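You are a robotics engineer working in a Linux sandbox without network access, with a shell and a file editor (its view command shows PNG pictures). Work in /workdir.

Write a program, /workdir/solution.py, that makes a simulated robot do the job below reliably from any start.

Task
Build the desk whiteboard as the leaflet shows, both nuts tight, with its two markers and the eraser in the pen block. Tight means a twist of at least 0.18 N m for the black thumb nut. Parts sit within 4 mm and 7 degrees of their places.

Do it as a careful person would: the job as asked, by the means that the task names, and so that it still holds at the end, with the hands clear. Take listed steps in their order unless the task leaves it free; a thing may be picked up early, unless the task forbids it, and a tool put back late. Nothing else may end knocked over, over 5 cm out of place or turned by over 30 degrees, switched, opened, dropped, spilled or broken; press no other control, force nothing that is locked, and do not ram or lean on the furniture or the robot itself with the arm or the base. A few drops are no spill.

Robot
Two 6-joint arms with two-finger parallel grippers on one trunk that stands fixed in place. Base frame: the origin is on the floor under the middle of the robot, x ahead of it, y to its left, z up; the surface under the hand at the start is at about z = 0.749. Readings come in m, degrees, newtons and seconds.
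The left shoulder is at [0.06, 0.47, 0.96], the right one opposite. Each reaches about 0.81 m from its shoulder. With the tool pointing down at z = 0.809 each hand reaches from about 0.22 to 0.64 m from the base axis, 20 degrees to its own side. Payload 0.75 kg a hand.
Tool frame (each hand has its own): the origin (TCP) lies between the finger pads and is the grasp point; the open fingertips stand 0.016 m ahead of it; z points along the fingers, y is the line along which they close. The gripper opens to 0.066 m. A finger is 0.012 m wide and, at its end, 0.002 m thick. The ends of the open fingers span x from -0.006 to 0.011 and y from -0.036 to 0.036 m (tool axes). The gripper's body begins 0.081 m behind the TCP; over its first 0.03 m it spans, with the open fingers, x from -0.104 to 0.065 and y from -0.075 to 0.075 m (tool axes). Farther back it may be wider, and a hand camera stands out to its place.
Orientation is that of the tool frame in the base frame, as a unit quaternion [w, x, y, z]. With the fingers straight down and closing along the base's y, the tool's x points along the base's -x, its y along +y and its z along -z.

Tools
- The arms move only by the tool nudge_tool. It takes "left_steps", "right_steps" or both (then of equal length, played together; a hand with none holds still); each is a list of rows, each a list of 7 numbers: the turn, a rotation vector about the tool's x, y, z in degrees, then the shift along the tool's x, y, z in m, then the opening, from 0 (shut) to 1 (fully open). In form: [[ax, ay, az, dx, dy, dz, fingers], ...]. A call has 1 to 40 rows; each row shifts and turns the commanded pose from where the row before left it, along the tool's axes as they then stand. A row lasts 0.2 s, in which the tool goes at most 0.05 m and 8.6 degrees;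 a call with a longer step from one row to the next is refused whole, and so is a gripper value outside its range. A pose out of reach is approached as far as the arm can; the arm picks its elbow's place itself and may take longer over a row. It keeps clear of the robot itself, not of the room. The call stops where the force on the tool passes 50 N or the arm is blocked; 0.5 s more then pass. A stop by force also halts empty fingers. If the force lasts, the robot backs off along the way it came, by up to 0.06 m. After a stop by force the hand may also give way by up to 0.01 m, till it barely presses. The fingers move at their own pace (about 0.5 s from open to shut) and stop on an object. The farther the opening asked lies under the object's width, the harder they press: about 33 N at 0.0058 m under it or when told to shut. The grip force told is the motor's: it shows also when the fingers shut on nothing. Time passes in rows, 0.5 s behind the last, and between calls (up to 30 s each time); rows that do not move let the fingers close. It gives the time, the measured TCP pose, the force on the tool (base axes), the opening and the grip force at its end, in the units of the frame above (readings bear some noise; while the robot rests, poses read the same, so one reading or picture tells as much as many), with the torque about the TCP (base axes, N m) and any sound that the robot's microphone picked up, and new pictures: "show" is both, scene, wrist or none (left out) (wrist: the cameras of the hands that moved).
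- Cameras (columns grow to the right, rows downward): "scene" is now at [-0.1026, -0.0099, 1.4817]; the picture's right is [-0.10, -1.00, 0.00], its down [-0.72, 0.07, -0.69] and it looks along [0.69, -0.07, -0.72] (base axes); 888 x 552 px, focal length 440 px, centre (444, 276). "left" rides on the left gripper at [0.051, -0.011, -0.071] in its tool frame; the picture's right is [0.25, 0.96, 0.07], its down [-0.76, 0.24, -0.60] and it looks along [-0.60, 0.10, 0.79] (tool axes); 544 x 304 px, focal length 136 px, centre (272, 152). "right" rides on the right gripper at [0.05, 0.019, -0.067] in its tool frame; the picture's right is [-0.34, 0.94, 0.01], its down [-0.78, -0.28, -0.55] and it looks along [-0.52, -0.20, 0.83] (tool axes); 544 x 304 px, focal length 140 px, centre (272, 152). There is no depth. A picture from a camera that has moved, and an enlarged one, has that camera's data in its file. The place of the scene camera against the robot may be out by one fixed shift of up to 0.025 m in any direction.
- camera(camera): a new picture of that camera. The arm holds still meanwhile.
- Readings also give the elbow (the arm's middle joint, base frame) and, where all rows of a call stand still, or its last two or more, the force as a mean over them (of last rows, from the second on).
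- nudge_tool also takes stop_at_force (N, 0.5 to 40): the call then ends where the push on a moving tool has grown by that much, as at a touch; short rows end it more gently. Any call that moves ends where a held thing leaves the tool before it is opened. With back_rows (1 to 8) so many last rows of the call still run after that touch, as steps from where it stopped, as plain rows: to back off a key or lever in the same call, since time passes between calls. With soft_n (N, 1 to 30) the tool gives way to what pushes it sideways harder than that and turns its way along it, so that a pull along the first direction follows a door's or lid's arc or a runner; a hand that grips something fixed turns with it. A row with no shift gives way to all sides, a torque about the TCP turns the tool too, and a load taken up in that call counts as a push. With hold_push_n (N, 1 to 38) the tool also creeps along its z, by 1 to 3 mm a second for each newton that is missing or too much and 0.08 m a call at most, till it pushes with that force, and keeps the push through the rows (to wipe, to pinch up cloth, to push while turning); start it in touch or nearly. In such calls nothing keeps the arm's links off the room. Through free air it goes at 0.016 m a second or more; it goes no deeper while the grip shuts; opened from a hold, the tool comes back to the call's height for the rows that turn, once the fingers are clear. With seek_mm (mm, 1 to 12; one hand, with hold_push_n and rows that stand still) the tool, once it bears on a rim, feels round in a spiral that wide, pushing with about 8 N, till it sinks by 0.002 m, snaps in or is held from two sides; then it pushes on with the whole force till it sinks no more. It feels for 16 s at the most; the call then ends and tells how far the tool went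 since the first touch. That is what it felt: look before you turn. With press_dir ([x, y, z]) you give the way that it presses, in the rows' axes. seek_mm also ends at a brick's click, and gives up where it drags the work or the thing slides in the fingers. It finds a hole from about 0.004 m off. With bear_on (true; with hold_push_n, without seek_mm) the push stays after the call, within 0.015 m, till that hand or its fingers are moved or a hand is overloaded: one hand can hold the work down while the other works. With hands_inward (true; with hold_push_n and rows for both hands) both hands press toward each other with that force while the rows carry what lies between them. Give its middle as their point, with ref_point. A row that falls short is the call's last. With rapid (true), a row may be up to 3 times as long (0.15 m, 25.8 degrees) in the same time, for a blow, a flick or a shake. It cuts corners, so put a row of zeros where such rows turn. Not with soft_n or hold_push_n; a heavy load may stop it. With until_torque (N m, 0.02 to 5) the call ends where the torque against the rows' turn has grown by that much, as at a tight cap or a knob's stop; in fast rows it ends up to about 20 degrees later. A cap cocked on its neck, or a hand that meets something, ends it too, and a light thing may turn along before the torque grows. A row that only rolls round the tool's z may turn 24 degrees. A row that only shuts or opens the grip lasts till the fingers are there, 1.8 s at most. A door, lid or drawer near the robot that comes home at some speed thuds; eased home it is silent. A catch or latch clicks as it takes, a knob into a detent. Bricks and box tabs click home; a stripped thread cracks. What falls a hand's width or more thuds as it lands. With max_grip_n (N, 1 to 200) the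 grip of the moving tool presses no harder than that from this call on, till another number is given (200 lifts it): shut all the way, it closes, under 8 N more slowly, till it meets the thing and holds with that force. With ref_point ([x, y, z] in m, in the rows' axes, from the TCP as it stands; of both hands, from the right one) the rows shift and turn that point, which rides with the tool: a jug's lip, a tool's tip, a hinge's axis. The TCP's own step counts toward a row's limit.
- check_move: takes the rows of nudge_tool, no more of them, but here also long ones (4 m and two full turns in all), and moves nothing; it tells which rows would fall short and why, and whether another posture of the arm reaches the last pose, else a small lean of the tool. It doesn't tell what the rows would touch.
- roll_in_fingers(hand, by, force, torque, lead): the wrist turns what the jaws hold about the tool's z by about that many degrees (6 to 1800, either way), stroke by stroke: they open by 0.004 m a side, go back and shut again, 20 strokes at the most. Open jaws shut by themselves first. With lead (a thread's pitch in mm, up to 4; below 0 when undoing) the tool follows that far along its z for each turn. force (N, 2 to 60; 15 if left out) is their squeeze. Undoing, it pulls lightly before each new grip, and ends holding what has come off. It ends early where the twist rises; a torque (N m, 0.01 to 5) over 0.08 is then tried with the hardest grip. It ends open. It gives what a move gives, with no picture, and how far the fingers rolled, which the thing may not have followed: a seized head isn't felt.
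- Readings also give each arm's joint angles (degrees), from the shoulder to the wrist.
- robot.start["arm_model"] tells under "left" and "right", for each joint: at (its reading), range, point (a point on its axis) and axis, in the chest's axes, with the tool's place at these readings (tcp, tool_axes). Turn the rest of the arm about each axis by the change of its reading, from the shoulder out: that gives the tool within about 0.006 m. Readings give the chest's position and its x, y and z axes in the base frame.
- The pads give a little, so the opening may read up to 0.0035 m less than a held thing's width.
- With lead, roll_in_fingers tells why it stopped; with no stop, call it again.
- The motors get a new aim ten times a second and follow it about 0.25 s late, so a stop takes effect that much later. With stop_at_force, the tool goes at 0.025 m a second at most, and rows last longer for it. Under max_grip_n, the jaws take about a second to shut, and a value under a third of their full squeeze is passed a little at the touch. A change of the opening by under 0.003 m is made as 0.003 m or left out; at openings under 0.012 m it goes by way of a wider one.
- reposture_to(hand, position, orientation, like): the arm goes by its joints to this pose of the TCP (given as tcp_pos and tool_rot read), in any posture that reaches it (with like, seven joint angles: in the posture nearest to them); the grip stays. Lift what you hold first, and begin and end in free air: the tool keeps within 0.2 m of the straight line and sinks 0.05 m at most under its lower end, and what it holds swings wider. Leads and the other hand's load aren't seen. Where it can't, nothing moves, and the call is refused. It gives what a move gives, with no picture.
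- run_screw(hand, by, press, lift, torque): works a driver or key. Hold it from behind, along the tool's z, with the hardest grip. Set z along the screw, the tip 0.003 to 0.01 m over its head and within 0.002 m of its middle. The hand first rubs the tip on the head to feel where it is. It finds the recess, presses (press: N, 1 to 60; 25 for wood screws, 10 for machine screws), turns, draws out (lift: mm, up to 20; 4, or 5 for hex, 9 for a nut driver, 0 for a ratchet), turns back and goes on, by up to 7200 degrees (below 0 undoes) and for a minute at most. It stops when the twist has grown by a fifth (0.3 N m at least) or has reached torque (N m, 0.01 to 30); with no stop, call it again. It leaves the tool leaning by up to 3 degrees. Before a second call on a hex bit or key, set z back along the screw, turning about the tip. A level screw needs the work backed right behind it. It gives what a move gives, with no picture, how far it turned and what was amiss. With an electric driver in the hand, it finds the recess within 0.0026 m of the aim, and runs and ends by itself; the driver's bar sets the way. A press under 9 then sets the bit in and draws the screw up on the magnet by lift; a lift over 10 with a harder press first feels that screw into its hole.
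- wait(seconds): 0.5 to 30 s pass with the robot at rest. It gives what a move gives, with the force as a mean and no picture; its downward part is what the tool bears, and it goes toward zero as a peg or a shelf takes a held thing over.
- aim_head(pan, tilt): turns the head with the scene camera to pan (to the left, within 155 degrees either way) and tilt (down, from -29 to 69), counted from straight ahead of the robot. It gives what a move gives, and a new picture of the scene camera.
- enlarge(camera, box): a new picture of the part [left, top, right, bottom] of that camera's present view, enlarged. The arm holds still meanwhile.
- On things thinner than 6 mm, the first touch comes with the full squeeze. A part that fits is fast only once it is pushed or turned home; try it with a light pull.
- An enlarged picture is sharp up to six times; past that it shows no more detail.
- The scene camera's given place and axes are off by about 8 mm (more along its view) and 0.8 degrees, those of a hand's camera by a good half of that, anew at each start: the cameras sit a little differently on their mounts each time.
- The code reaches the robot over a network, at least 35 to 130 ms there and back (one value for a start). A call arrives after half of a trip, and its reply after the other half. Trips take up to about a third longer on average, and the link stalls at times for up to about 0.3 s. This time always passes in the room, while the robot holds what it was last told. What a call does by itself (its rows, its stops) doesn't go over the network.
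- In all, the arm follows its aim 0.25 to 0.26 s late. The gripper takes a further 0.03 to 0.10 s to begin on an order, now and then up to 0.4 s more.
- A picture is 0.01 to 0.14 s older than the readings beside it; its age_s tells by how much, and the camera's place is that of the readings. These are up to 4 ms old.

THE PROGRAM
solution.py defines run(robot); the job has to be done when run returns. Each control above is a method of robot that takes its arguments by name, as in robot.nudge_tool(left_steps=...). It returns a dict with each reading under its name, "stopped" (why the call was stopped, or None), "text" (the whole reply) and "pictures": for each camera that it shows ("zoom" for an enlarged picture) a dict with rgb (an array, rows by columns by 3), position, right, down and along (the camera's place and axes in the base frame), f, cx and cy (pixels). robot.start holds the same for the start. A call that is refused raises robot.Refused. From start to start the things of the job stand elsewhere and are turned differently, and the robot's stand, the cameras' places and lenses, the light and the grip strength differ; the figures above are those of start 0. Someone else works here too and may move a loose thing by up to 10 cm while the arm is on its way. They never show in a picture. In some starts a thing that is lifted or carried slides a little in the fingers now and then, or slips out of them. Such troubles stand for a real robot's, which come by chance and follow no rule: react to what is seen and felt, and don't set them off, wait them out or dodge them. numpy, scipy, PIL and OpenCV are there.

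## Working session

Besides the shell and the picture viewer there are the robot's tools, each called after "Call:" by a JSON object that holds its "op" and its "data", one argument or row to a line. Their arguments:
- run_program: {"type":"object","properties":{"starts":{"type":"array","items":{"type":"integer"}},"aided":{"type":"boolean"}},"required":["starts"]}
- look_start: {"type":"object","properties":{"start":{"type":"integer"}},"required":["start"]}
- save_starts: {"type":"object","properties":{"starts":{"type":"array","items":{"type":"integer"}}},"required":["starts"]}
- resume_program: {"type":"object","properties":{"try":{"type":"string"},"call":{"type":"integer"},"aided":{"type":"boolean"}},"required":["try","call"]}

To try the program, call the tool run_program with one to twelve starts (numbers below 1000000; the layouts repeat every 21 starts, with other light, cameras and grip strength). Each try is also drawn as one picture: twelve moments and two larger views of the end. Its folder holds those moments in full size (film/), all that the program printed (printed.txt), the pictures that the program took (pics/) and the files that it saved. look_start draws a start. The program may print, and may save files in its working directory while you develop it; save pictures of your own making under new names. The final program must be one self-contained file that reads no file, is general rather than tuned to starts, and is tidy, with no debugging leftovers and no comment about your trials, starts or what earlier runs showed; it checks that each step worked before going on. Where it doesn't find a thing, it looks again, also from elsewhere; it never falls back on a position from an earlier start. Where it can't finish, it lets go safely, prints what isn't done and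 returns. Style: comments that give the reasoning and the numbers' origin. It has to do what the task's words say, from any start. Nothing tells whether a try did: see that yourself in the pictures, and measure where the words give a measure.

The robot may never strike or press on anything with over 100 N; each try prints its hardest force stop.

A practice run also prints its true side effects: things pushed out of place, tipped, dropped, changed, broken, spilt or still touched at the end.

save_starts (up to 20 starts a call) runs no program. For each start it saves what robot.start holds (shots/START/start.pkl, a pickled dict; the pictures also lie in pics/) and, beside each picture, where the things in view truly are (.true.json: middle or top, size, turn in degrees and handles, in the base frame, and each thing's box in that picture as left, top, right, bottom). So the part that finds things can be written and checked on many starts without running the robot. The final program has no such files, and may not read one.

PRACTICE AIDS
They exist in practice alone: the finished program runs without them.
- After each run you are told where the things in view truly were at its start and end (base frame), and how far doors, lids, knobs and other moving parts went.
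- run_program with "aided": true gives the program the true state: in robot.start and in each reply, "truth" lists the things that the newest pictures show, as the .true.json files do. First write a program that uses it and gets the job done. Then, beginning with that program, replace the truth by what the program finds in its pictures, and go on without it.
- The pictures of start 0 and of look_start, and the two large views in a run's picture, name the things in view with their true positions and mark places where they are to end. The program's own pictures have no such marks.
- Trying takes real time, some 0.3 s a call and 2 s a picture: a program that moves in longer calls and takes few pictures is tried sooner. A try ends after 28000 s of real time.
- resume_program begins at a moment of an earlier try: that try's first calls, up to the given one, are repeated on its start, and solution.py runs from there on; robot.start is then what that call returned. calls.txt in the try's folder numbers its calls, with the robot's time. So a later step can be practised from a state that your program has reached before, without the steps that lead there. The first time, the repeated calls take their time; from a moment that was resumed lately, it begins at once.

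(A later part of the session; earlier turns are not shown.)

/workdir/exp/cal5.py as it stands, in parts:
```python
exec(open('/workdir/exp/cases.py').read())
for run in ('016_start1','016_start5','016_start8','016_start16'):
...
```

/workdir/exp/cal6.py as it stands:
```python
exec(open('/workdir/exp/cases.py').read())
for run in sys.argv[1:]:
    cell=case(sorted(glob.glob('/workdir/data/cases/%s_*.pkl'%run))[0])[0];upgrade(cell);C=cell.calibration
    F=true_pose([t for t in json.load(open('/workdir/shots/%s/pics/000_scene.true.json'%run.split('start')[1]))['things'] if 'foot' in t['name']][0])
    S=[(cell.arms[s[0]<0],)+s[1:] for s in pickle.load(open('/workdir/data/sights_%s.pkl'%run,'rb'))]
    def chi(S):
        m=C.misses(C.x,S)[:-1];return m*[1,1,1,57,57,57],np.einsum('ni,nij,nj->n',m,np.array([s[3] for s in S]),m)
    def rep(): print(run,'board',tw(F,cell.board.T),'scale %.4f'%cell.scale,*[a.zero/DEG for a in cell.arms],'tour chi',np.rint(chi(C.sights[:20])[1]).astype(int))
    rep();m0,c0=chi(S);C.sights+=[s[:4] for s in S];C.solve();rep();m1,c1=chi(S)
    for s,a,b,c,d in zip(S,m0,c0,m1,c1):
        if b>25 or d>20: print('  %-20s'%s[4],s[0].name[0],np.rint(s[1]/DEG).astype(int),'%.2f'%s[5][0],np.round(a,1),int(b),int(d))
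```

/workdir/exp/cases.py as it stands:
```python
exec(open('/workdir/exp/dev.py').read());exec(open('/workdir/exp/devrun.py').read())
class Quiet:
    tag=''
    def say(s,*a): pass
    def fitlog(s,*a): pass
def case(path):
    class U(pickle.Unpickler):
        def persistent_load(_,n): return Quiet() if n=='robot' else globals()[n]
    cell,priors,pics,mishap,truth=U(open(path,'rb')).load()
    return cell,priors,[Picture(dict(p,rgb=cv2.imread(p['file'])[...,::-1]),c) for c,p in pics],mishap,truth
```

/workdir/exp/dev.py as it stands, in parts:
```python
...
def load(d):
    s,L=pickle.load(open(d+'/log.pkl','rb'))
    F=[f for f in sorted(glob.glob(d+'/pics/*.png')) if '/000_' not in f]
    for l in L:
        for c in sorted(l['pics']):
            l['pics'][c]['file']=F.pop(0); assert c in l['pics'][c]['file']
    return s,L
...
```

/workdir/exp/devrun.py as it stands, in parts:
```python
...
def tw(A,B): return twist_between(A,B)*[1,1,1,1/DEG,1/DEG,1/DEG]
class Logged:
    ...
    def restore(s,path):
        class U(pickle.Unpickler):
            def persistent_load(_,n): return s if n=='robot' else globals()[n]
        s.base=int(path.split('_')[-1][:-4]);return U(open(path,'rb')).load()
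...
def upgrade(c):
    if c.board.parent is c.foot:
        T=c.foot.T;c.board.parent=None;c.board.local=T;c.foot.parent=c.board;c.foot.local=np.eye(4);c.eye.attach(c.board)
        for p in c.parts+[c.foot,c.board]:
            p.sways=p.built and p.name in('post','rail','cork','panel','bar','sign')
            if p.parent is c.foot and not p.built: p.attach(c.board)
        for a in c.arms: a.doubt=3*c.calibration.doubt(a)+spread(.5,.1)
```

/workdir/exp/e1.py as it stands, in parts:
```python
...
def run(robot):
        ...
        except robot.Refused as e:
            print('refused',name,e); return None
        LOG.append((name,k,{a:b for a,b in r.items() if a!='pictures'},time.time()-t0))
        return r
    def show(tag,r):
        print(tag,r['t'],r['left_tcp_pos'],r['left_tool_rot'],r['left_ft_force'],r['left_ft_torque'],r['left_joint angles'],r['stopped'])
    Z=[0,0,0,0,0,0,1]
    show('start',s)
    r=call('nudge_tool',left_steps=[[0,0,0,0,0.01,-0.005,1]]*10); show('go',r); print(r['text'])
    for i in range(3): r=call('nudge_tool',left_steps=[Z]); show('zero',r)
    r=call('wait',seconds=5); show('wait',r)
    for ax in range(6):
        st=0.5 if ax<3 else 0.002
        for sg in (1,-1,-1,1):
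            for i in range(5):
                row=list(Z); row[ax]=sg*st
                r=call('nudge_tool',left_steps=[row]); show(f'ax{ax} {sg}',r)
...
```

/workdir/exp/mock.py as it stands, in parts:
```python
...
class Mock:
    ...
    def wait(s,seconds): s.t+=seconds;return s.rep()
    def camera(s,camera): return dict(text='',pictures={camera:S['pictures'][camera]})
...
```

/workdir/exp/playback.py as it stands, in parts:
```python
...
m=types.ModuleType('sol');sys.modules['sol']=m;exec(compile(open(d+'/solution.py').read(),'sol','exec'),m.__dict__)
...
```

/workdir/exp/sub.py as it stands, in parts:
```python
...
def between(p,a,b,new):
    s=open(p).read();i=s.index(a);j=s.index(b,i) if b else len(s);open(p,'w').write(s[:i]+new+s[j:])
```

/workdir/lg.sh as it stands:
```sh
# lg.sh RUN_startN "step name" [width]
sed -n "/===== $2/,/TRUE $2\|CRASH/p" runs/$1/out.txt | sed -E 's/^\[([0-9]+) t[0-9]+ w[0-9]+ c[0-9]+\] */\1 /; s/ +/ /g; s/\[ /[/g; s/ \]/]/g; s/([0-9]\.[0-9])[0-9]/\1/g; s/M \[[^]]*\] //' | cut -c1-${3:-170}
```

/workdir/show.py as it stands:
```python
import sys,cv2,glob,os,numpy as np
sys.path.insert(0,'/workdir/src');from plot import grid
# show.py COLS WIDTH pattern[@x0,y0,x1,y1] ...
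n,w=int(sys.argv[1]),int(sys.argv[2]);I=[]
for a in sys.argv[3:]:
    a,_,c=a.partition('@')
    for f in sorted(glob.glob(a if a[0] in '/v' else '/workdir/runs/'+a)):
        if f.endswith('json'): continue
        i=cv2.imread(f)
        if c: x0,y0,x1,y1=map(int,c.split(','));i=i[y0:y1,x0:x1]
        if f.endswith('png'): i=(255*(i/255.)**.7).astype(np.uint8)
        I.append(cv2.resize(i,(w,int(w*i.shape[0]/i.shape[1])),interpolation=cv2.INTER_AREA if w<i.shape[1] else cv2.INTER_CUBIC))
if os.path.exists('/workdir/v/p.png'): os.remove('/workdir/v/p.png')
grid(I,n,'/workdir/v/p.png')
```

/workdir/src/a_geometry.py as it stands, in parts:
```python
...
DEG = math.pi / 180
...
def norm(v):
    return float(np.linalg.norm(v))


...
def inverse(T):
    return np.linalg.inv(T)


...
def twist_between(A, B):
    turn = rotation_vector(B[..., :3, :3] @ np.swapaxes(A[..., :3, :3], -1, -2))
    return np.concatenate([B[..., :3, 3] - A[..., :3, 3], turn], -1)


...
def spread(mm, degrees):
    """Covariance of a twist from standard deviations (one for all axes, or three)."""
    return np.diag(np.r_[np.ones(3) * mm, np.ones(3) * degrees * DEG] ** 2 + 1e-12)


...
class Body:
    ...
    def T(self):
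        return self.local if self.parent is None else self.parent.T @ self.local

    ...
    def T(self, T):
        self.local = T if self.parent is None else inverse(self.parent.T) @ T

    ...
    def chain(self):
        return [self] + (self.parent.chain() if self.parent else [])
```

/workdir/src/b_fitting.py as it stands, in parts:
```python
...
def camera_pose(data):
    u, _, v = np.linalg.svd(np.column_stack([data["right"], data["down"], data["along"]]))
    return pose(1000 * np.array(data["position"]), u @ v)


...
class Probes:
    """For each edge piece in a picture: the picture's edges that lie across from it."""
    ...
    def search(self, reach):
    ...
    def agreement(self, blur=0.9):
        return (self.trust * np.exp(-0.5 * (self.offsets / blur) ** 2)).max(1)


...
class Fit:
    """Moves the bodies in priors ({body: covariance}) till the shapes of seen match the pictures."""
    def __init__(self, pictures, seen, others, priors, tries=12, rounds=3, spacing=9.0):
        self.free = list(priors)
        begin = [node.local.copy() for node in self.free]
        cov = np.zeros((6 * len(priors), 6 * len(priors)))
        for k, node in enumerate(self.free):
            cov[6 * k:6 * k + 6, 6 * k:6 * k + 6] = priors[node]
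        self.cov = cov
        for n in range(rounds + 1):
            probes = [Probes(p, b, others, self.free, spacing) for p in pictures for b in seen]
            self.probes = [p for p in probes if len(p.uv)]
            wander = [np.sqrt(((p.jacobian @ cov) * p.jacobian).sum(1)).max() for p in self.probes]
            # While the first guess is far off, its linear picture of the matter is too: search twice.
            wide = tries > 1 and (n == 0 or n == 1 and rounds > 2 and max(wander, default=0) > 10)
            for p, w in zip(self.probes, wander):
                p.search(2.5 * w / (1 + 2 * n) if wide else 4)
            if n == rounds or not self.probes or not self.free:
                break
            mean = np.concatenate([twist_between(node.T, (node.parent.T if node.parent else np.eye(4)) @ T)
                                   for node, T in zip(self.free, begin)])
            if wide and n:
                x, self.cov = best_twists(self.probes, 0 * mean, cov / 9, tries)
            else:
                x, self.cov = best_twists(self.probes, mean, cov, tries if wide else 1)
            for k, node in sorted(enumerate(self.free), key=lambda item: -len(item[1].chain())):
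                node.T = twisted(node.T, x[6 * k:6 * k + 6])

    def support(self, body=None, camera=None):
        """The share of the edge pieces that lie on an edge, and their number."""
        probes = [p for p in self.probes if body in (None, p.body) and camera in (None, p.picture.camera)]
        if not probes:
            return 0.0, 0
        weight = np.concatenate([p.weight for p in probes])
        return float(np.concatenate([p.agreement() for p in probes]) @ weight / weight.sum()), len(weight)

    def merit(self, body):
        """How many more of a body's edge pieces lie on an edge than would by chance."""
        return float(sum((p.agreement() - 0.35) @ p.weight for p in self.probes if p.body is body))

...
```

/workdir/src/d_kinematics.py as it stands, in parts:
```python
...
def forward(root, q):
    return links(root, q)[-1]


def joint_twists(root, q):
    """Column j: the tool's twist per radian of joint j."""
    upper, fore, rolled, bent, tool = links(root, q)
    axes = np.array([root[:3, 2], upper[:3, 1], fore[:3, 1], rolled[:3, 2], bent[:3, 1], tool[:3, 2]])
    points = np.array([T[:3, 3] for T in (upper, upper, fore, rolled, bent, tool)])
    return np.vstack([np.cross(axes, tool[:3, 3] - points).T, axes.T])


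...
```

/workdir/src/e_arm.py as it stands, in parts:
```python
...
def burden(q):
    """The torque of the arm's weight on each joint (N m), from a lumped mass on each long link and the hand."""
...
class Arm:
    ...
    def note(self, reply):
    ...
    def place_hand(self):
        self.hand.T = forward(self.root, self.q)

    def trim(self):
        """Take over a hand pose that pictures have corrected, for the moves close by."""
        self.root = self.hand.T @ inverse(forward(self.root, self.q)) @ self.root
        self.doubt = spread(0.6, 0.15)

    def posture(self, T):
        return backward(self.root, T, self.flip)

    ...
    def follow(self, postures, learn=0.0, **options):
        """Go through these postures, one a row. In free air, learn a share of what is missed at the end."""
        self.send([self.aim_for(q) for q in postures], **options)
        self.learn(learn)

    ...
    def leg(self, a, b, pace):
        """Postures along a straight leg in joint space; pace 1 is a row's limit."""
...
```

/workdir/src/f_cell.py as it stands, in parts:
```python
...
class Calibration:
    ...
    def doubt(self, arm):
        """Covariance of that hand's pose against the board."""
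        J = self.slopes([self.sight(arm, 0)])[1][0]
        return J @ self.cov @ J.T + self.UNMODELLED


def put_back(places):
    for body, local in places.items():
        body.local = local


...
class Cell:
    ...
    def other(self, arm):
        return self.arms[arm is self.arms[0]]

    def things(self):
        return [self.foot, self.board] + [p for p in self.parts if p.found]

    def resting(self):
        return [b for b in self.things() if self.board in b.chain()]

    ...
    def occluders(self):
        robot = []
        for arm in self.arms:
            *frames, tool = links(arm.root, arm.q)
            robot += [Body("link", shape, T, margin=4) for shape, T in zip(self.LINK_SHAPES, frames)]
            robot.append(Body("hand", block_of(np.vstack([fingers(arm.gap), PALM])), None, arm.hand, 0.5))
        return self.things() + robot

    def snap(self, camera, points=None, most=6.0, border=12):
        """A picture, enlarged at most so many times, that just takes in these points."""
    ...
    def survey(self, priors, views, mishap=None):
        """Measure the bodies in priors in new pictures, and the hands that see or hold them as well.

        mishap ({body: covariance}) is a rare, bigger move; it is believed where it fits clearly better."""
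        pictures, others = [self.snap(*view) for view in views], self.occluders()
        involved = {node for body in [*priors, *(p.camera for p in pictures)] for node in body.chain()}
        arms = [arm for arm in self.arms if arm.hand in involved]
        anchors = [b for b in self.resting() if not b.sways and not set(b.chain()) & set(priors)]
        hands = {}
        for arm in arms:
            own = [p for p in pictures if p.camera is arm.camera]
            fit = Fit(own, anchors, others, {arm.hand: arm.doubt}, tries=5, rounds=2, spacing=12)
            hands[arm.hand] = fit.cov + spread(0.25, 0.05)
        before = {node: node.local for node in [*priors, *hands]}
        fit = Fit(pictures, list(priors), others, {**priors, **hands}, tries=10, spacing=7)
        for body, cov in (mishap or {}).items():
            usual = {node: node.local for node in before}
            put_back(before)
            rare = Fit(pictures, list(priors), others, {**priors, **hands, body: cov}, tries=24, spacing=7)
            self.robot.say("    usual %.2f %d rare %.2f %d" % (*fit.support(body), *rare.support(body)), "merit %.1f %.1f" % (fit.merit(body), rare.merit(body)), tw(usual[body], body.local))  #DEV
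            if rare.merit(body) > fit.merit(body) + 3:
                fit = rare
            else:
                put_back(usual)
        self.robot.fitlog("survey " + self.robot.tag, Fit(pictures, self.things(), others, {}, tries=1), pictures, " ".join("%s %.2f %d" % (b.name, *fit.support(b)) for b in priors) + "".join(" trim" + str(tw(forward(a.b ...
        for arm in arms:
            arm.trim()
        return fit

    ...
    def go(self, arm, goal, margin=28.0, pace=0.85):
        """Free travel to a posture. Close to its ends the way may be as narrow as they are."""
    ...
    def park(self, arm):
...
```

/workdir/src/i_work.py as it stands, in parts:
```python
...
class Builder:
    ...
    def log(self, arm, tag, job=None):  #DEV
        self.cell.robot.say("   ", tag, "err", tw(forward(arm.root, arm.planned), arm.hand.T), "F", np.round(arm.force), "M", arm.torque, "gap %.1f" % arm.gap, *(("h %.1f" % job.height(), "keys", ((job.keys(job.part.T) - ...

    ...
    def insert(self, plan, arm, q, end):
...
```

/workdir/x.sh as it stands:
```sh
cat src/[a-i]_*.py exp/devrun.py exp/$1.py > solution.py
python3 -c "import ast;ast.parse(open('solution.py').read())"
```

```bash
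cd /workdir && cat >> exp/cal6.py <<'E'
        if b>25:
            J=joint_twists(s[0].base,s[1]+s[0].zero);m=a/[1,1,1,57,57,57];W=s[3];g=J.T@W@m;h=np.einsum('ia,ij,ja->a',J,W,J)
            print('      single',-g/h/DEG,'left',np.rint(b-g*g/h).astype(int),'burden',burden(s[1]),'drive',s[6].astype(int))
E
OMP_NUM_THREADS=1 python3 exp/cal6.py 016_start1 016_start5 | grep -v board; sh lg.sh 016_start1 "panel" | cut -c1-200 | tail -22
```

```text
  0158_held_rail       l [-33  20  62 -44  95  23] 0.60 [-3.6  0.9 -2.  -0.2 -0.6  0. ] 53 48
      single [-0.02  0.07 -0.24 -0.15 -0.31 -0.41] left [53 53 46 51 45 47] burden [ 0.    7.59  4.12  0.59  0.11 -0.04] drive [ 1  1 -1 -1  1  1]
  0233_hover_cork      l [-49  47  68 120  42 139] 0.73 [ 4.  -1.4 -0.4 -0.   0.9  0.3] 32 28
      single [ 0.06  0.02  0.12 -0.12  0.29  0.29] left [31 32 29 32 28 31] burden [ 0.    9.97  4.35 -0.5  -0.51 -0.07] drive [-1  1  1  1  1 -1]
  0338_hover_panel     l [-19  61  26 -91  74  83] 0.98 [-6.7 -7.7 -1.7 -0.5  1.3 -0.1] 125 103
      single [ 0.96 -0.76 -2.07  2.98 -2.53  4.06] left [  8 118 100 101  68  83] burden [ 0.   10.63  4.31  0.8   0.04 -0.  ] drive [ 1  1 -1 -1 -1  1]
  0342_near_panel      l [-20  62  29 -92  73  85] 0.87 [-3.8 -4.6 -0.5 -0.7  0.9  0.6] 46 34
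      single [ 0.55 -0.34 -1.31  2.3  -1.01  2.62] left [ 7 45 38 32 33 28] burden [ 0.   10.68  4.33  0.8  -0.02 -0.01] drive [ 0  1  1 -1  0  1]
  0172_hover_rail      r [  49   37   87 -122   52 -130] 0.88 [ 3.1  4.8 -0.4  0.7  0.6  0.6] 113 89
      single [-0.52 -0.06  0.27  1.26  0.75 -1.52] left [ 87 113 102  91  82  94] burden [ 0.    8.91  3.95  0.5  -0.6   0.07] drive [-1  1  1 -1 -1 -1]
336 fit survey held sup 0.8 836 panel 0.9 226 trim[1.2 0.0 -0.6 -0.0 -0.1 -0.1]
336 slid [0.0 -0.5 0.5 -0.0 0.0 0.2]
336 build left 7.0 end [32. 0.] [-21. 60. 28. -89. 71. 87.]
341 usual 0.5 310 rare 0.7 309 merit 42.2 77.6 [-1.6 2.6 -8.5 0.3 -0.2 2.3]
341 fit survey hover sup 0.7 716 panel 0.7 309 post 0.7 168 post 0.8 166 trim[0.2 0.6 0.1 0.0 -0.1 0.0]
341 slid [-4.4 -0.2 -8.6 0.2 -0.3 2.3] mates [0. 0. 0.0 0.0 -0. -0.0] [0.0 0.0 0.0 -0. -0. -0.0]
341 hover err [2.7 0.2 -1.6 0.0 -0.0 0.1] F [-12. 2. 0.] gap 4.7 h 134.1 keys [6.6 9.2 -1.1 6.2 9.2 0.]
342 near err [0.9 0.3 -2.5 0.0 0.0 -0.1] F [7. -2. 3.] gap 4.7 h 107.7 keys [0.8 0.4 0. 0.3 0.4 -0.3]
345 usual 0.7 306 rare 0.8 297 merit 70.4 81.8 [3.3 0.9 3.8 0.4 -0.0 -0.7]
345 fit survey near sup 0.7 900 panel 0.8 297 post 0.7 172 post 0.8 152 trim[1.3 0.1 0.2 0. -0.1 0.1]
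345 slid [3.7 1.1 3.5 0.3 0.1 -0.8] mates [0. -0.0 0.0 -0.0 -0.0 -0.] [0. 0.0 0.0 0.0 -0.0 -0.0]
346 arrive [0.0 0.8 1.6 -0.0 -0.0 0.0] bias [0.1 0.6 -0.7 0.1 0.1 -0.4]
346 entry err [0.0 0.8 1.6 -0.0 -0.0 0.0] F [-4. 1. 2.] gap 4.7 h 105.1 keys [0.0 0.6 -0.3 0.2 0.6 0.]
347 to 91 err [0.1 0.2 9.1 -0.6 -0.3 -0.0] F [-1. 1. 5.] gap 4.7 h 102.5 keys [0.7 -0.8 -2.5 0.6 -0.7 0.]
348 wiggle err [0.7 -0.0 8.7 -0.6 -0.3 0.1] F [26. -10. -2.] gap 4.7 h 102.0 keys [1.1 -1. -2.4 1.7 -0.9 0.]
349 wiggle err [-0.1 -0.1 7.6 -0.6 -0.4 0.1] F [28. -11. -1.] gap 4.7 h 101.1 keys [0.5 -1.2 -2.5 0.9 -1.1 0.]
350 wiggle err [-0.8 0.2 7.9 -0.4 -0.4 0.2] F [28. -10. -2.] gap 4.7 h 100.7 keys [-0.2 -0.5 -1.8 0.5 -0.5 0.]
353 usual 0.9 299 rare 0.9 299 merit 93.0 93.5 [0.1 0.0 0.3 0.0 -0.0 -0.0]
353 fit survey stuck sup 0.7 938 panel 0.9 299 post 0.7 174 post 0.7 146 trim[0.4 0.5 0.2 0.1 -0.4 -0.1]
353 slid [1.4 -1.3 5.3 -0.3 -0.3 -0.8] mates [0.0 -0.0 0.0 -0.0 0.0 -0.0] [0.0 0.0 0.0 0.5 0.1 -0.1]
353 stuck err [-0.8 0.2 7.9 -0.4 -0.4 0.1] F [28. -10. -2.] gap 4.7 h 99.7 keys [-3.5 -4.9 -2.4 -2.9 -4.9 0.]
353 CRASH Setback('the panel does not go in') lower:1738 < insert:1752 < bring:1784 < step:1790 < main:1874 < run:1861
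```

```bash
cd /workdir && cat > /tmp/t.py <<'E'
exec(open('/workdir/exp/cases.py').read())
class U(pickle.Unpickler):
    def persistent_load(_,n): return Quiet() if n=='robot' else globals()[n]
for f in sorted(glob.glob('/workdir/data/cases/016*.pkl')):
    cell,priors,pics,mishap,truth=U(open(f,'rb')).load()
    for a in cell.arms:
        e=[tw(forward(a.nominal,a.read),camera_pose(p)@inverse(a.mount)) for c,p in pics if c is a.camera]
        if e and (max(norm(x[:3]) for x in e)>1.6 or '0338' in f): print(f[24:-4],*[np.round(x,1) for x in e])
s,L=pickle.load(open('runs/016_start1/log.pkl','rb'))
for l in L[336:340]: print(l['name'],len(l['args'].get('left_steps',[])),l['r']['text'][:420].replace('\n',' | '),list(l['r']))
E
OMP_NUM_THREADS=1 python3 /tmp/t.py
```

```text
start1_0338_hover_panel [-0.1  0.2 -0.4  0.1  0.  -0.1]
start5_0127_held_post [ 0.1 -0.2 -1.9 -0.2  0.  -0. ]
start8_0251_over_rail [ 0.3  1.1  1.3 -0.4  0.2  0.1]
nudge_tool 40 t: 547.5 | left_tcp_pos: [0.5898, 0.0703, 1.0912] | left_tool_rot: [-0.381, -0.438, -0.557, 0.594] | left_ft_force: [-22.1, 9.5, -1.8] | left_ft_torque: [0.24, -0.04, -0.29] | left_finger_gap: 0.0047 | left_grip_force: 33.4 | left_joint angles: [20.1, 57.8, 0.0, 27.9, 88.6, 75.5, -66.4] | left_elbow: [0.328, 0.3721, 1.0691] | right_tcp_pos: [0.3896, -0.5334, 1.1323] | right_tool_rot: [0.226, -0.005, 0.973, -0.043] | right_ft_force: [8.7,  ['stopped', 'text', 't', 'left_tcp_pos', 'left_tool_rot', 'left_ft_force', 'left_ft_torque', 'left_finger_gap', 'left_grip_force', 'left_joint angles', 'left_elbow', 'right_tcp_pos', 'right_tool_rot', 'right_ft_force', 'right_ft_torque', 'right_finger_gap', 'right_grip_force', 'right_joint angles', 'right_elbow', "left joints allow a turn about the tool's z of", 'chest position', 'chest axes',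 'head pan, tilt', 'truth']
nudge_tool 4 t: 549.2 | left_tcp_pos: [0.6062, 0.0755, 1.0738] | left_tool_rot: [-0.473, -0.492, -0.495, 0.537] | left_ft_force: [-11.8, 2.5, 0.1] | left_ft_torque: [0.15, -0.07, 0.1] | left_finger_gap: 0.0047 | left_grip_force: 32.7 | left_joint angles: [19.3, 61.3, 0.0, 25.5, 90.5, 74.1, -83.4] | left_elbow: [0.335, 0.3739, 1.0522] | right_tcp_pos: [0.3896, -0.5334, 1.1323] | right_tool_rot: [0.226, -0.005, 0.973, -0.043] | right_ft_force: [8.8, -1. ['stopped', 'text', 't', 'left_tcp_pos', 'left_tool_rot', 'left_ft_force', 'left_ft_torque', 'left_finger_gap', 'left_grip_force', 'left_joint angles', 'left_elbow', 'right_tcp_pos', 'right_tool_rot', 'right_ft_force', 'right_ft_torque', 'right_finger_gap', 'right_grip_force', 'right_joint angles', 'right_elbow', "left joints allow a turn about the tool's z of", 'chest position', 'chest axes', 'head pan, tilt', 'truth']
camera 0 taken ['stopped', 'text', 'taken', 'truth']
enlarge 0 6.00 times; it has an f, cx and cy of its own ['stopped', 'text', '6.00 times; it has an f, cx and cy of its own', 'truth']
```

```bash
cd /workdir && cat > /tmp/t.py <<'E'
exec(open('/workdir/exp/cases.py').read())
os.chdir('/tmp/pb');os.system('rm fit/*')
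for n in ('1_0338','5_0172'):
    cell,priors,pics,mishap,truth=case(glob.glob('/workdir/data/cases/*start%s*.pkl'%n)[0]);upgrade(cell)
    Q=cell.robot;Q.base=int(n[2:]);Q.log=[]
    Logged.fitlog(Q,'a',Fit(pics,cell.things(),cell.occluders(),{},tries=1),pics[:1]+pics[-1:])
E
OMP_NUM_THREADS=1 python3 /tmp/t.py;python3 show.py 1 1400 '/tmp/pb/fit/*'
```

```text
(no output)
```

View /workdir/v/p.png

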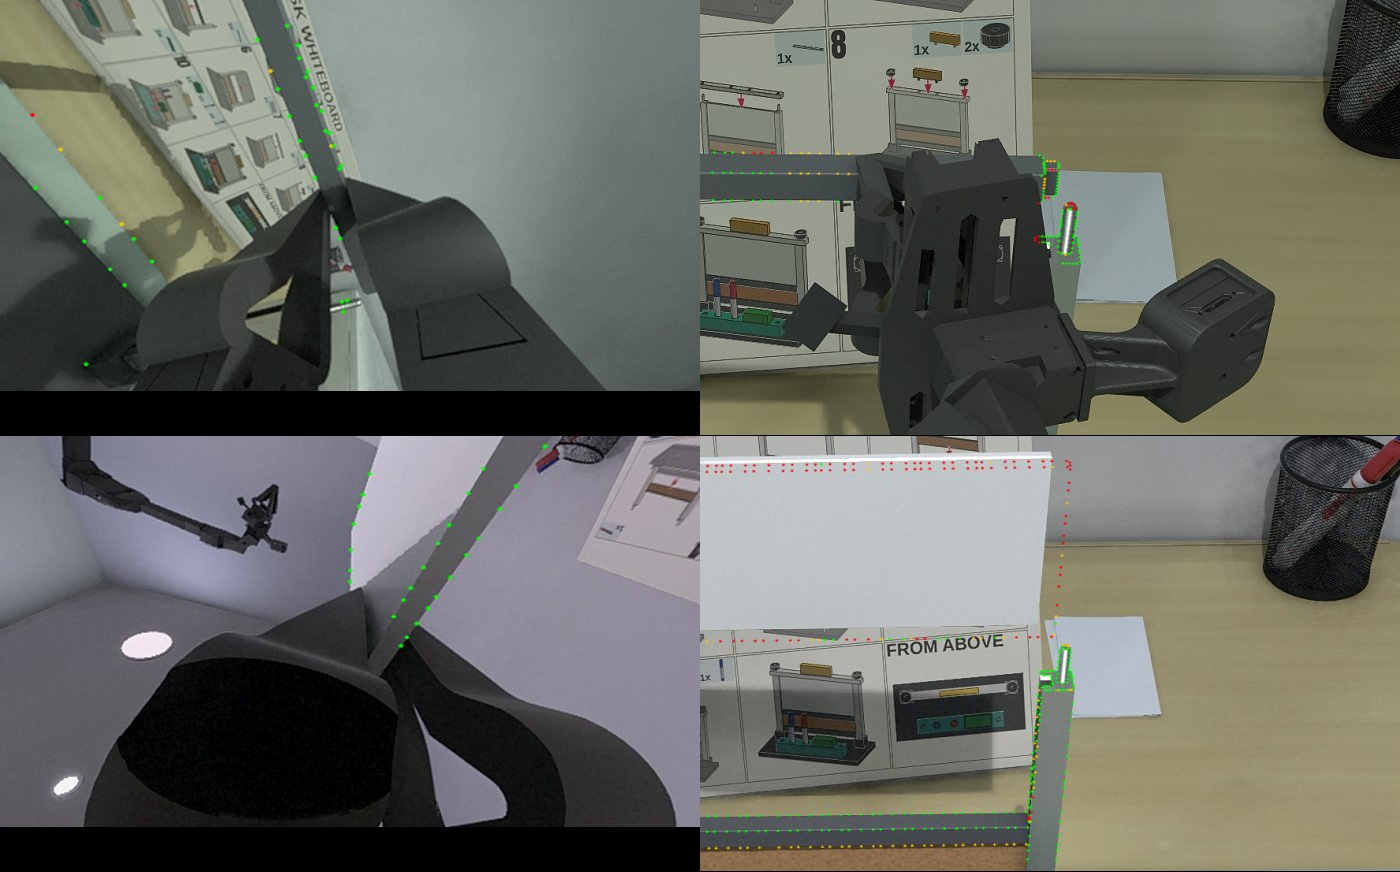

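```bash
cd /workdir
python3 - <<'E'
import sys;sys.path.insert(0,'exp');from sub import *
sub('src/b_fitting.py','''        self.cov = cov
        for n in range(rounds + 1):
            probes = [Probes(p, b, others, self.free, spacing) for p in pictures for b in seen]
''','''        self.cov = cov
        pairs = [(p, b) for p in pictures for b in seen
                 if not priors or set(priors) & (set(b.chain()) ^ set(p.camera.chain()))]
        for n in range(rounds + 1):
            probes = [Probes(p, b, others, self.free, spacing) for p, b in pairs]
''')
sub('src/b_fitting.py','''    def merit(self, body):
        """How many more of a body's edge pieces lie on an edge than would by chance."""
        return float(sum((p.agreement() - 0.35) @ p.weight for p in self.probes if p.body is body))''','''    def merit(self, body=None):
        """How many more of the edge pieces lie on an edge than would by chance."""
        return float(sum((p.agreement() - 0.35) @ p.weight for p in self.probes if body in (None, p.body)))''')
between('src/f_cell.py','''        anchors = [b for b in self.resting() if not''','''        self.robot.fitlog("survey''','''        seen = [*priors, *(b for b in self.resting() if not b.sways and b not in priors)]
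        priors = {**priors, **{arm.hand: arm.doubt for arm in arms}}
        before = {node: node.local for node in priors}
        fit = Fit(pictures, seen, others, priors, tries=10, spacing=7)
        if mishap:
            usual = {node: node.local for node in priors}
            put_back(before)
            rare = Fit(pictures, seen, others, {**priors, **mishap, **{arm.hand: arm.doubt + arm.play() for arm in arms}},
                       tries=24, spacing=7)
            body = list(mishap)[0]; self.robot.say("    usual %.2f %d rare %.2f %d" % (*fit.support(body), *rare.support(body)), "merit %.1f %.1f" % (fit.merit(), rare.merit()), tw(usual[body], body.local))  #DEV
            if rare.merit() > fit.merit() + 5:
                fit = rare
            else:
                put_back(usual)
''')
sub('src/f_cell.py','for b in priors) + ""','for b in priors if b.shape) + ""')
sub('src/e_arm.py','''    def posture(self, T):''','''    def play(self):
        """Covariance of the hand from play in the waist, the one joint that no weight holds to a side."""
        swing = joint_twists(self.root, self.q)[:, 0] * 0.5 * DEG
        return np.outer(swing, swing)

    def posture(self, T):''')
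E
time OMP_NUM_THREADS=1 python3 exp/opt2.py 'start[15]_*hover'
cat > exp/e12.py <<'E'
def main(R):
    c=R.restore(glob.glob('/workdir/runs/016_start1/state_cal*')[0]);upgrade(c);a=c.arms[0]
    def see(tag):
        a.note(R.wait(seconds=.5));p=c.snap(a.camera);H=a.hand.T
        f=Fit([p],c.resting(),c.occluders(),{a.hand:spread(.5,.15)+4*a.play()},tries=12,spacing=6)
        J=joint_twists(a.root,a.q)[:,0];m=twist_between(H,a.hand.T)
        R.say(tag,'q0 %.2f'%(a.q[0]/DEG),'waist err %.2f'%(m[:3]@J[:3]/(J[:3]@J[:3])/DEG),tw(H,a.hand.T),'%.2f %d'%f.support(),a.force);a.place_hand()
    Q=[np.array([-21,55,28,-89,71,r])*DEG for r in range(-170,170,10)]
    q=min(Q,key=lambda q:(forward(a.base,q)@a.mount)[2,2]);e=np.eye(6)[0]*DEG
    c.go(a,q,pace=.6);see('come');see('again');R.wait(seconds=8);see('later')
    for d in (1,-1,0): a.follow(a.leg(a.planned,q+d*e,.3));see('small %d'%d)
    for d,pace in ((30,1),(-20,1),(30,.6),(-20,.6),(30,.3)):
        a.follow(a.leg(q,q+d*e,.7));a.follow(a.leg(q+d*e,q,pace));see('from %d pace %.1f'%(d,pace));see('again')
    for r in (Q[0],Q[-1]):
        a.follow(a.leg(q,r,.7));a.follow(a.leg(r,q,.7));see('roll')
E
sh x.sh e12; ls runs/016_start1/state_cal*
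```

```text
start1_0088_hover_post spread 0.0 vs truth [-1.   0.3 -0.1] 0.84/85
start1_0130_hover_post spread 0.0 vs truth [ 0.  -1.   0.5] 0.93/41
start1_0175_hover_rail spread 0.9 vs truth [ 1.6 -0.1 -0.9] 0.79/277 0.76/210 0.73/15
start1_0233_hover_cork spread 0.7 vs truth [-3.3  7.6 -0.6] 0.65/294 0.63/153 0.78/187
start1_0289_hover_rail spread 0.0 vs truth [ 0.9 -0.5 -0.7] 0.75/306 0.80/174 0.72/71
start1_0338_hover_panel spread 0.0 vs truth [-0.7  0.5  1.2] 0.87/301 0.75/168 0.81/166
start5_0086_hover_post spread 0.0 vs truth [ 0.9 -0.5  1.2] 0.90/203
start5_0130_hover_post spread 0.2 vs truth [-1.1  0.2  1. ] 0.79/52
start5_0172_hover_rail spread 0.8 vs truth [ 1.  -0.2 -1.5] 0.71/274 0.85/188 0.70/92
runs/016_start1/state_cal_76.pkl
real	0m18.893s
user	0m18.646s
sys	0m0.208s
```

Call:
{"op": "resume_program", "data": {
  "try": "016_start1",
  "call": 76,
  "aided": true
}}

```text
start 1: the program ran to its end; ended at 213 s after 59 calls; force stops 0; side effects: none; picture: runs/018_start1/film.png
truly, at the start (base frame, m): grooved post middle [0.583, 0.321, 0.854], turned 177.0 degrees; grooved post middle [0.533, 0.315, 0.854], turned 179.0 degrees; cross rail middle [0.525, 0.256, 0.767], turned 1.0 degrees; cork strip middle [0.502, -0.267, 0.768], turned 179.0 degrees; cross rail middle [0.524, 0.212, 0.767], turned -177.0 degrees; white panel middle [0.49, -0.328, 0.801], turned 17.0 degrees; top bar middle [0.518, 0.177, 0.766], turned -174.0 degrees; yellow sign middle [0.561, -0.397, 0.76], turned 22.0 degrees; pen block middle [0.403, 0.007, 0.765], turned 100.0 degrees; slim blue marker middle [0.397, 0.318, 0.808], turned -75.0 degrees; slim red marker middle [0.458, 0.316, 0.808], turned 166.0 degrees; green eraser middle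 [0.588, -0.216, 0.766], turned 119.0 degrees; black thumb nut middle [0.46, -0.072, 0.758], turned 75.0 degrees; black thumb nut middle [0.471, 0.034, 0.758], turned -40.0 degrees; framing board middle [0.508, -0.014, 0.76], turned -91.0 degrees; memo board foot middle [0.564, -0.015, 0.771], turned -91.0 degrees
truly, at the end (base frame, m): grooved post middle [0.583, 0.321, 0.854], turned 177.0 degrees; grooved post middle [0.533, 0.315, 0.854], turned 179.0 degrees; cross rail middle [0.525, 0.256, 0.767], turned 1.0 degrees; cork strip middle [0.502, -0.267, 0.768], turned 179.0 degrees; cross rail middle [0.524, 0.212, 0.767], turned -177.0 degrees; white panel middle [0.49, -0.328, 0.801], turned 17.0 degrees; top bar middle [0.518, 0.177, 0.766], turned -174.0 degrees; yellow sign middle [0.561, -0.397, 0.76], turned 22.0 degrees; pen block middle [0.403, 0.007, 0.765], turned 100.0 degrees; slim blue marker middle [0.397, 0.318, 0.808], turned -75.0 degrees; slim red marker middle [0.458, 0.316, 0.808], turned 166.0 degrees; green eraser middle [0.588, -0.216, 0.766], turned 119.0 degrees; black thumb nut middle [0.46, -0.072, 0.758], turned 75.0 degrees; black thumb nut middle [0.471, 0.034, 0.758], turned -40.0 degrees; memo board foot middle [0.564, -0.015, 0.771], turned -91.0 degrees; whiteboard leaflet middle [0.84, 0.063, 0.876], turned -83.0 degrees
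```

```bash
cd /workdir && cut -c1-150 runs/018_start1/out.txt; sh lg.sh 016_start1 "cork" | cut -c1-170 | head -32 | grep -v "arrive\|pre err\|near err"
```

```text
[81 t116 w8 c1] come q0 -21.12 waist err 0.67 [ 4.8   6.2  -0.06  0.07 -0.05  0.54] 0.69 194 [-6.8  2.2  0.2]
[83 t117 w9 c1] again q0 -21.12 waist err 0.67 [ 4.81  6.19 -0.06  0.07 -0.06  0.53] 0.72 194 [-8.   2.1  0.2]
[86 t127 w15 c1] later q0 -21.12 waist err 0.67 [ 4.82  6.24 -0.06  0.07 -0.06  0.53] 0.71 194 [-7.2  1.9  0.2]
[89 t130 w17 c1] small 1 q0 -20.02 waist err 0.65 [ 4.6   6.09 -0.09  0.08 -0.09  0.52] 0.71 196 [-12.    4.2   0.2]
[92 t133 w19 c1] small -1 q0 -22.10 waist err 0.52 [ 3.74  4.72 -0.05  0.07 -0.04  0.38] 0.73 202 [-0.6  0.1 -0.1]
[95 t135 w21 c1] small 0 q0 -21.08 waist err 0.75 [ 5.42  6.9  -0.08  0.06 -0.1   0.61] 0.72 194 [-19.7   6.7  -1.3]
[99 t142 w26 c2] from 30 pace 1.0 q0 -21.05 waist err 0.62 [ 4.5   5.62 -0.1   0.06 -0.1   0.5 ] 0.72 198 [ 9.8 -2.6  3.2]
[101 t144 w27 c2] again q0 -21.05 waist err 0.62 [ 4.48  5.63 -0.1   0.06 -0.1   0.51] 0.72 198 [10.6 -3.5  3.2]
[105 t150 w32 c2] from -20 pace 1.0 q0 -20.70 waist err 0.82 [ 5.99  7.46 -0.1   0.02 -0.18  0.71] 0.72 195 [14.6 -4.1  3. ]
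[107 t151 w33 c2] again q0 -20.70 waist err 0.81 [ 5.96  7.4  -0.12  0.03 -0.18  0.7 ] 0.72 195 [13.9 -4.5  2.3]
[111 t159 w38 c2] from 30 pace 0.6 q0 -21.22 waist err 0.67 [ 4.88  6.12 -0.11  0.06 -0.11  0.51] 0.73 203 [ 7.2 -1.5 -1.2]
[113 t161 w42 c2] again q0 -21.22 waist err 0.67 [ 4.86  6.1  -0.11  0.07 -0.11  0.5 ] 0.71 203 [ 6.4 -2.9 -1.8]
[117 t168 w46 c3] from -20 pace 0.6 q0 -20.82 waist err 0.62 [ 4.44  5.73 -0.08  0.08 -0.09  0.48] 0.74 204 [20.8 -6.5  0. ]
[119 t169 w47 c3] again q0 -20.82 waist err 0.62 [ 4.47  5.7  -0.08  0.08 -0.1   0.48] 0.74 204 [20.2 -7.4 -0.4]
[123 t180 w54 c3] from 30 pace 0.3 q0 -21.22 waist err 0.85 [ 6.29  7.81 -0.13  0.05 -0.15  0.7 ] 0.73 198 [ 3.9 -1.3 -2.3]
[125 t181 w55 c3] again q0 -21.22 waist err 0.86 [ 6.33  7.88 -0.12  0.04 -0.14  0.71] 0.72 198 [ 4.9 -1.2 -1. ]
[129 t191 w62 c3] roll q0 -21.49 waist err 1.07 [ 7.92  9.75 -0.18  0.04 -0.2   0.96] 0.70 195 [-20.4   7.1  -2.2]
[135 t213 w76 c3] roll q0 -21.33 waist err 0.91 [ 6.73  8.35 -0.08  0.02 -0.15  0.76] 0.74 201 [-9.   3.  -4.3]
205 ===== cork
205 plan cork direct [inf inf] take 1.2 build [3.4 2.8] best 12.0 right [-0. -49.5 34.6] z [-0. -0. -1.] y [1. -0. 0.]
208 fit survey take sup 0.7 928 cork 0.8 102 trim[0.6 -0.3 -0.4 -0. 0.0 0.1]
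208 moved [0.9 -0.3 -0.0 -0.5 -0.5 0.1]
210 at err [0.5 -1.4 -0.0 -0.4 0.0 0.0] F [-0. -0. 5.] gap 20.5
211 shut on 5.7 err [0.2 0.0 0.0 -0.2 -0.0 0.0] F [4. 3. 4.] gap 4.7
212 lifted err [0.9 0.1 -0.7 -0.3 -0.1 -0.2] F [-0. 0. -8.] gap 4.7
214 usual 0.8 87 rare 0.8 87 merit 26.4 26.1 [0.0 0.0 -0.7 -0. 0.3 0.0]
214 fit survey held sup 0.7 866 cork 0.8 87 trim[0.5 -0.3 -0.2 -0.0 0.0 0.1]
214 slid [-0.1 0.2 -0.3 -0.5 0.1 -0.2]
214 build right inf end [0. 0.] [0. 0. 0. 0. 0. 0.]
214 hand over 9.6 [-10.9 24.3 16.4] z [0.9 -0.2 0.] y [-0. -0. -1.] [[67.0, 16.0, 77.0, -33.0, 49.0, -111.0], [-33.0, 7.0, 86.0, -59.0, 53.0, 25.0]]
217 usual 0.9 150 rare 0.9 149 merit 52.0 50.4 [0.1 -0.0 1.4 -0.0 0.3 -0.1]
217 fit survey held sup 0.7 738 cork 0.9 150 trim[-0.5 1.2 0.2 -0.0 -0.0 0.]
217 slid [-0.1 0.0 0.4 -0.6 -0.8 -0.3]
221 fit survey over sup 0.6 1010 cork 0.8 225 trim[0.4 1.3 0.2 -0.1 0.0 -0.0] trim[-0.6 1.2 0.2 -0.0 -0.0 0.0]
223 at err [1.4 0.5 -1.6 0.0 0.1 -0.1] F [-10. 8. -4.] gap 48.0
225 shut on 33.0 err [1.0 -1.1 -0.3 0.1 -0.0 0.1] F [-7. 6. -0.] gap 31.9
227 open err [-1.4 -0.1 -0.8 0.0 -0.1 -0.2] F [6. 12. 3.] gap 19.5
231 usual 0.9 184 rare 0.9 186 merit 61.3 63.0 [-0.3 -0.0 0.0 -0.0 0.0 -0.0]
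231 fit survey held sup 0.7 1050 cork 0.9 184 trim[0.4 1.2 0.0 -0.1 -0.0 -0.1]
231 slid [-0.3 0.6 0.0 0.4 0.0 -0.8]
231 build left 3.2 end [16. 0.2] [-50. 47. 68. 122. 40. 142.]
237 usual 0.6 295 rare 0.6 294 merit 46.7 47.6 [6.1 0.1 0.7 -0.1 -1.8 0.1]
237 fit survey hover sup 0.6 558 cork 0.6 295 post 0.6 152 post 0.7 187 trim[-0.5 0.6 -0.0 0.0 -0.2 -0.0]
237 slid [-2.1 -0.0 1.0 -1.1 -0.6 0.2] mates [-0.0 0. -0.1 0.0 -0.4 -0.0] [-0.0 -0.0 -0.0 -0.0 0.0 -0.0]
237 hover err [-0.4 -0.3 -1.5 0.0 0.3 -0.1] F [2. -2. 4.] gap 31.6 h 175.9 keys [1.1 2.3 0. 1.3 2.3 -2.5]
```

```bash
cd /workdir && cat > /tmp/t.py <<'E'
exec(open('/workdir/exp/cases.py').read())
import re
s,L=pickle.load(open('runs/018_start1/log.pkl','rb'));W=[l for l in L if l['name']=='wait' and l['args']['seconds']<1]
E=[float(re.search(r'err (\S+)',x).group(1)) for x in open('runs/018_start1/out.txt') if 'waist err' in x]
for e,l in sorted(zip(E,W),key=lambda x:x[0])[::2]+[(E[-2],W[-2])]: print(e,l['r']['left_joint angles'],l['r']['left_elbow'],l['r']['chest position'],l['r']['chest axes'][0],l['r']['left_ft_torque'])
for run in ('016_start1','016_start8'):
  S=pickle.load(open('/workdir/data/sights_%s.pkl'%run,'rb'));print([np.rint(s[1][:3]/DEG).astype(int).tolist() for s in S if s[1][2]<60*DEG])
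c=case(sorted(glob.glob('/workdir/data/cases/016_start1_*.pkl'))[0])[0];print([np.rint(s[1][:3]/DEG).astype(int).tolist() for s in c.calibration.sights[:10]])
E
python3 /tmp/t.py; sed -n 1,66p src/d_kinematics.py
```

```text
0.52 [20.7, 55.0, 0.0, 29.5, 90.9, 74.2, 81.6] [0.3221, 0.3712, 1.0829] [-0.0, 0.0001, 0.96] [1.0, 0.0, 0.0] [0.0, 0.02, 0.02]
0.62 [19.6, 55.4, 0.0, 28.2, 90.7, 74.5, 81.9] [0.3241, 0.3762, 1.0812] [-0.0, 0.0001, 0.96] [1.0, 0.0, 0.0] [0.12, 0.0, -0.34]
0.62 [19.4, 56.2, 0.0, 28.4, 90.6, 74.2, 82.3] [0.3263, 0.376, 1.0771] [-0.0, 0.0001, 0.96] [1.0, 0.0, 0.0] [-0.14, 0.01, 0.06]
0.67 [19.7, 54.9, 0.0, 28.3, 91.0, 73.9, 81.9] [0.323, 0.3761, 1.0841] [-0.0, 0.0001, 0.96] [1.0, 0.0, 0.0] [-0.17, 0.08, 0.32]
0.67 [19.7, 54.9, 0.0, 28.3, 91.0, 73.9, 81.9] [0.323, 0.3761, 1.0841] [-0.0, 0.0001, 0.96] [1.0, 0.0, 0.0] [-0.15, 0.08, 0.3]
0.67 [19.8, 56.1, 0.0, 28.2, 90.6, 74.3, 82.0] [0.325, 0.3741, 1.0779] [-0.0, 0.0001, 0.96] [1.0, 0.0, 0.0] [0.15, -0.06, -0.31]
0.81 [19.3, 56.6, 0.0, 26.2, 90.5, 74.4, 83.0] [0.3269, 0.376, 1.075] [-0.0, 0.0001, 0.96] [1.0, 0.0, 0.0] [0.19, -0.06, -0.09]
0.85 [19.8, 56.8, 0.0, 26.4, 90.2, 74.1, 83.1] [0.327, 0.374, 1.0741] [-0.0, 0.0001, 0.96] [1.0, 0.0, 0.0] [0.09, -0.07, -0.01]
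0.91 [19.9, 57.1, 0.0, 26.1, 90.1, 74.1, 83.8] [0.327, 0.3729, 1.073] [-0.0, 0.0001, 0.96] [1.0, 0.0, 0.0] [0.2, -0.09, -0.19]
1.07 [20.1, 57.0, 0.0, 24.4, 90.2, 74.1, 84.7] [0.327, 0.3719, 1.0731] [-0.0, 0.0001, 0.96] [1.0, 0.0, 0.0] [-0.2, 0.13, 0.33]
[[-34, 58, 38], [-31, 52, 47], [-42, 44, 57], [-42, 45, 59], [-19, 61, 26], [-20, 62, 29], [-20, 58, 37]]
[[-40, 54, 35], [-40, 54, 41], [-33, 42, 38], [-33, 41, 48], [80, 33, 59], [76, 35, 59], [35, 29, 57], [35, 29, 51], [33, 31, 52], [35, 29, 56], [32, 27, 56], [-39, 20, 58], [-41, 24, 58]]
[[-32, 31, 65], [-56, 19, 127], [-58, 62, 39], [-33, 29, 86], [-32, 56, 41], [-33, 26, 114], [-61, 49, 52], [-39, 26, 90], [-71, 37, 98], [-47, 40, 60]]


# ----------------------------------------------------------------------------
# The arms: waist, shoulder, elbow and a wrist whose three axes meet. Lengths
# and ranges are those of robot.start["arm_model"].
# ----------------------------------------------------------------------------
UPPER, FORE, WRIST, CRANK = 305.85, 300.0, 199.7, 11.227 * DEG
LOW = np.array([-175, -104, 2, -175, -105, -175]) * DEG
HIGH = np.array([175, 70, 178, 175, 126, 175]) * DEG
LEVER = np.array([700, 700, 500, 200, 260, 150.0])     # mm that the hand and its load move per radian


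def about(axis, angles):
    c, s = np.cos(angles), np.sin(angles)
    R = np.zeros(c.shape + (3, 3))
    i, j = (axis + 1) % 3, (axis + 2) % 3
    R[..., axis, axis] = 1
    R[..., i, i] = R[..., j, j] = c
    R[..., j, i], R[..., i, j] = s, -s
    return R


def links(root, q):
    """Poses of upper arm, forearm, its rolling end, wrist and tool, for one or many postures."""
    waist = root[:3, :3] @ about(2, q[..., 0])
    upper = waist @ about(1, q[..., 1])
    fore = waist @ about(1, q[..., 1] + q[..., 2])
    rolled = fore @ about(2, q[..., 3])
    bent = rolled @ about(1, q[..., 4])
    elbow = root[:3, 3] + upper @ (UPPER * ry(CRANK)[:, 2])
    wrist = elbow + FORE * fore[..., 2]
    return [poses(root[:3, 3], upper), poses(elbow, fore), poses(wrist, rolled), poses(wrist, bent),
            poses(wrist + WRIST * bent[..., 2], bent @ about(2, q[..., 5]))]


def forward(root, q):
    return links(root, q)[-1]


def joint_twists(root, q):
    """Column j: the tool's twist per radian of joint j."""
    upper, fore, rolled, bent, tool = links(root, q)
    axes = np.array([root[:3, 2], upper[:3, 1], fore[:3, 1], rolled[:3, 2], bent[:3, 1], tool[:3, 2]])
    points = np.array([T[:3, 3] for T in (upper, upper, fore, rolled, bent, tool)])
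    return np.vstack([np.cross(axes, tool[:3, 3] - points).T, axes.T])


def backward(root, T, flip):
    """Joint angles for one or many tool poses, with the wrist bent one way (flip 1) or the other (-1)."""
    T = inverse(root) @ T
    w = T[..., :3, 3] - WRIST * T[..., :3, 2]
    cosine = np.clip(((w * w).sum(-1) - UPPER ** 2 - FORE ** 2) / (2 * UPPER * FORE), -1, 1)
    elbow = np.arccos(cosine)
    lean = np.arctan2(np.hypot(w[..., 0], w[..., 1]), w[..., 2])
    lean -= np.arctan2(FORE * np.sin(elbow), UPPER + FORE * cosine)
    waist = np.arctan2(w[..., 1], w[..., 0])
    M = np.swapaxes(about(2, waist) @ about(1, lean + elbow), -1, -2) @ T[..., :3, :3]
    return np.stack([waist, lean - CRANK, elbow + CRANK, np.arctan2(flip * M[..., 1, 2], flip * M[..., 0, 2]),
                     flip * np.arccos(np.clip(M[..., 2, 2], -1, 1)),
                     np.arctan2(flip * M[..., 2, 1], -flip * M[..., 2, 0])], -1)


def reach(q):
    """How far the wrist is out from the waist's axis."""
    return UPPER * np.sin(q[..., 1] + CRANK) + FORE * np.sin(q[..., 1] + q[..., 2])
```

```bash
cd /workdir && cat > exp/e12.py <<'E'
def main(R):
    c=R.restore(glob.glob('/workdir/runs/016_start1/state_cal*')[0]);upgrade(c)
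    def see(a):
        p=c.snap(a.camera);H=forward(a.base,a.q)
        f=Fit([p],c.resting(),c.occluders(),{a.hand:spread(2,.4)+2*a.play()},tries=16,spacing=6)
        J=joint_twists(a.base,a.q);m=twist_between(H,a.hand.T)
        R.say(a.name[0],np.round(a.read/DEG,1),np.round(tw(H,a.hand.T),1),'%.2f %d'%f.support(),'total',np.round(tw(forward(a.nominal,a.read),a.hand.T),1));a.trim()
    for a,w,r3,r4 in ((c.arms[0],-30,-89,71),(c.arms[0],-30,0,71),(c.arms[0],-50,89,71),(c.arms[1],35,89,71),(c.arms[1],50,-89,71)):
        c.park(c.other(a))
        Q=[np.array([w,40,46,r3,r4,r])*DEG for r in range(-170,170,10)]
        q=min(Q,key=lambda q:(forward(a.base,q)@a.mount)[2,2]);e=np.array([0,.55,-1,0,0,0])*DEG
        if r3==0: q[1]-=14*DEG;q[4]+=25*DEG
        c.go(a,q,pace=.8)
        for d in (0,8,14,20,26): a.follow(a.leg(a.planned,q+d*e,.3));see(a)
E
sh x.sh e12
```

```text
(no output)
```

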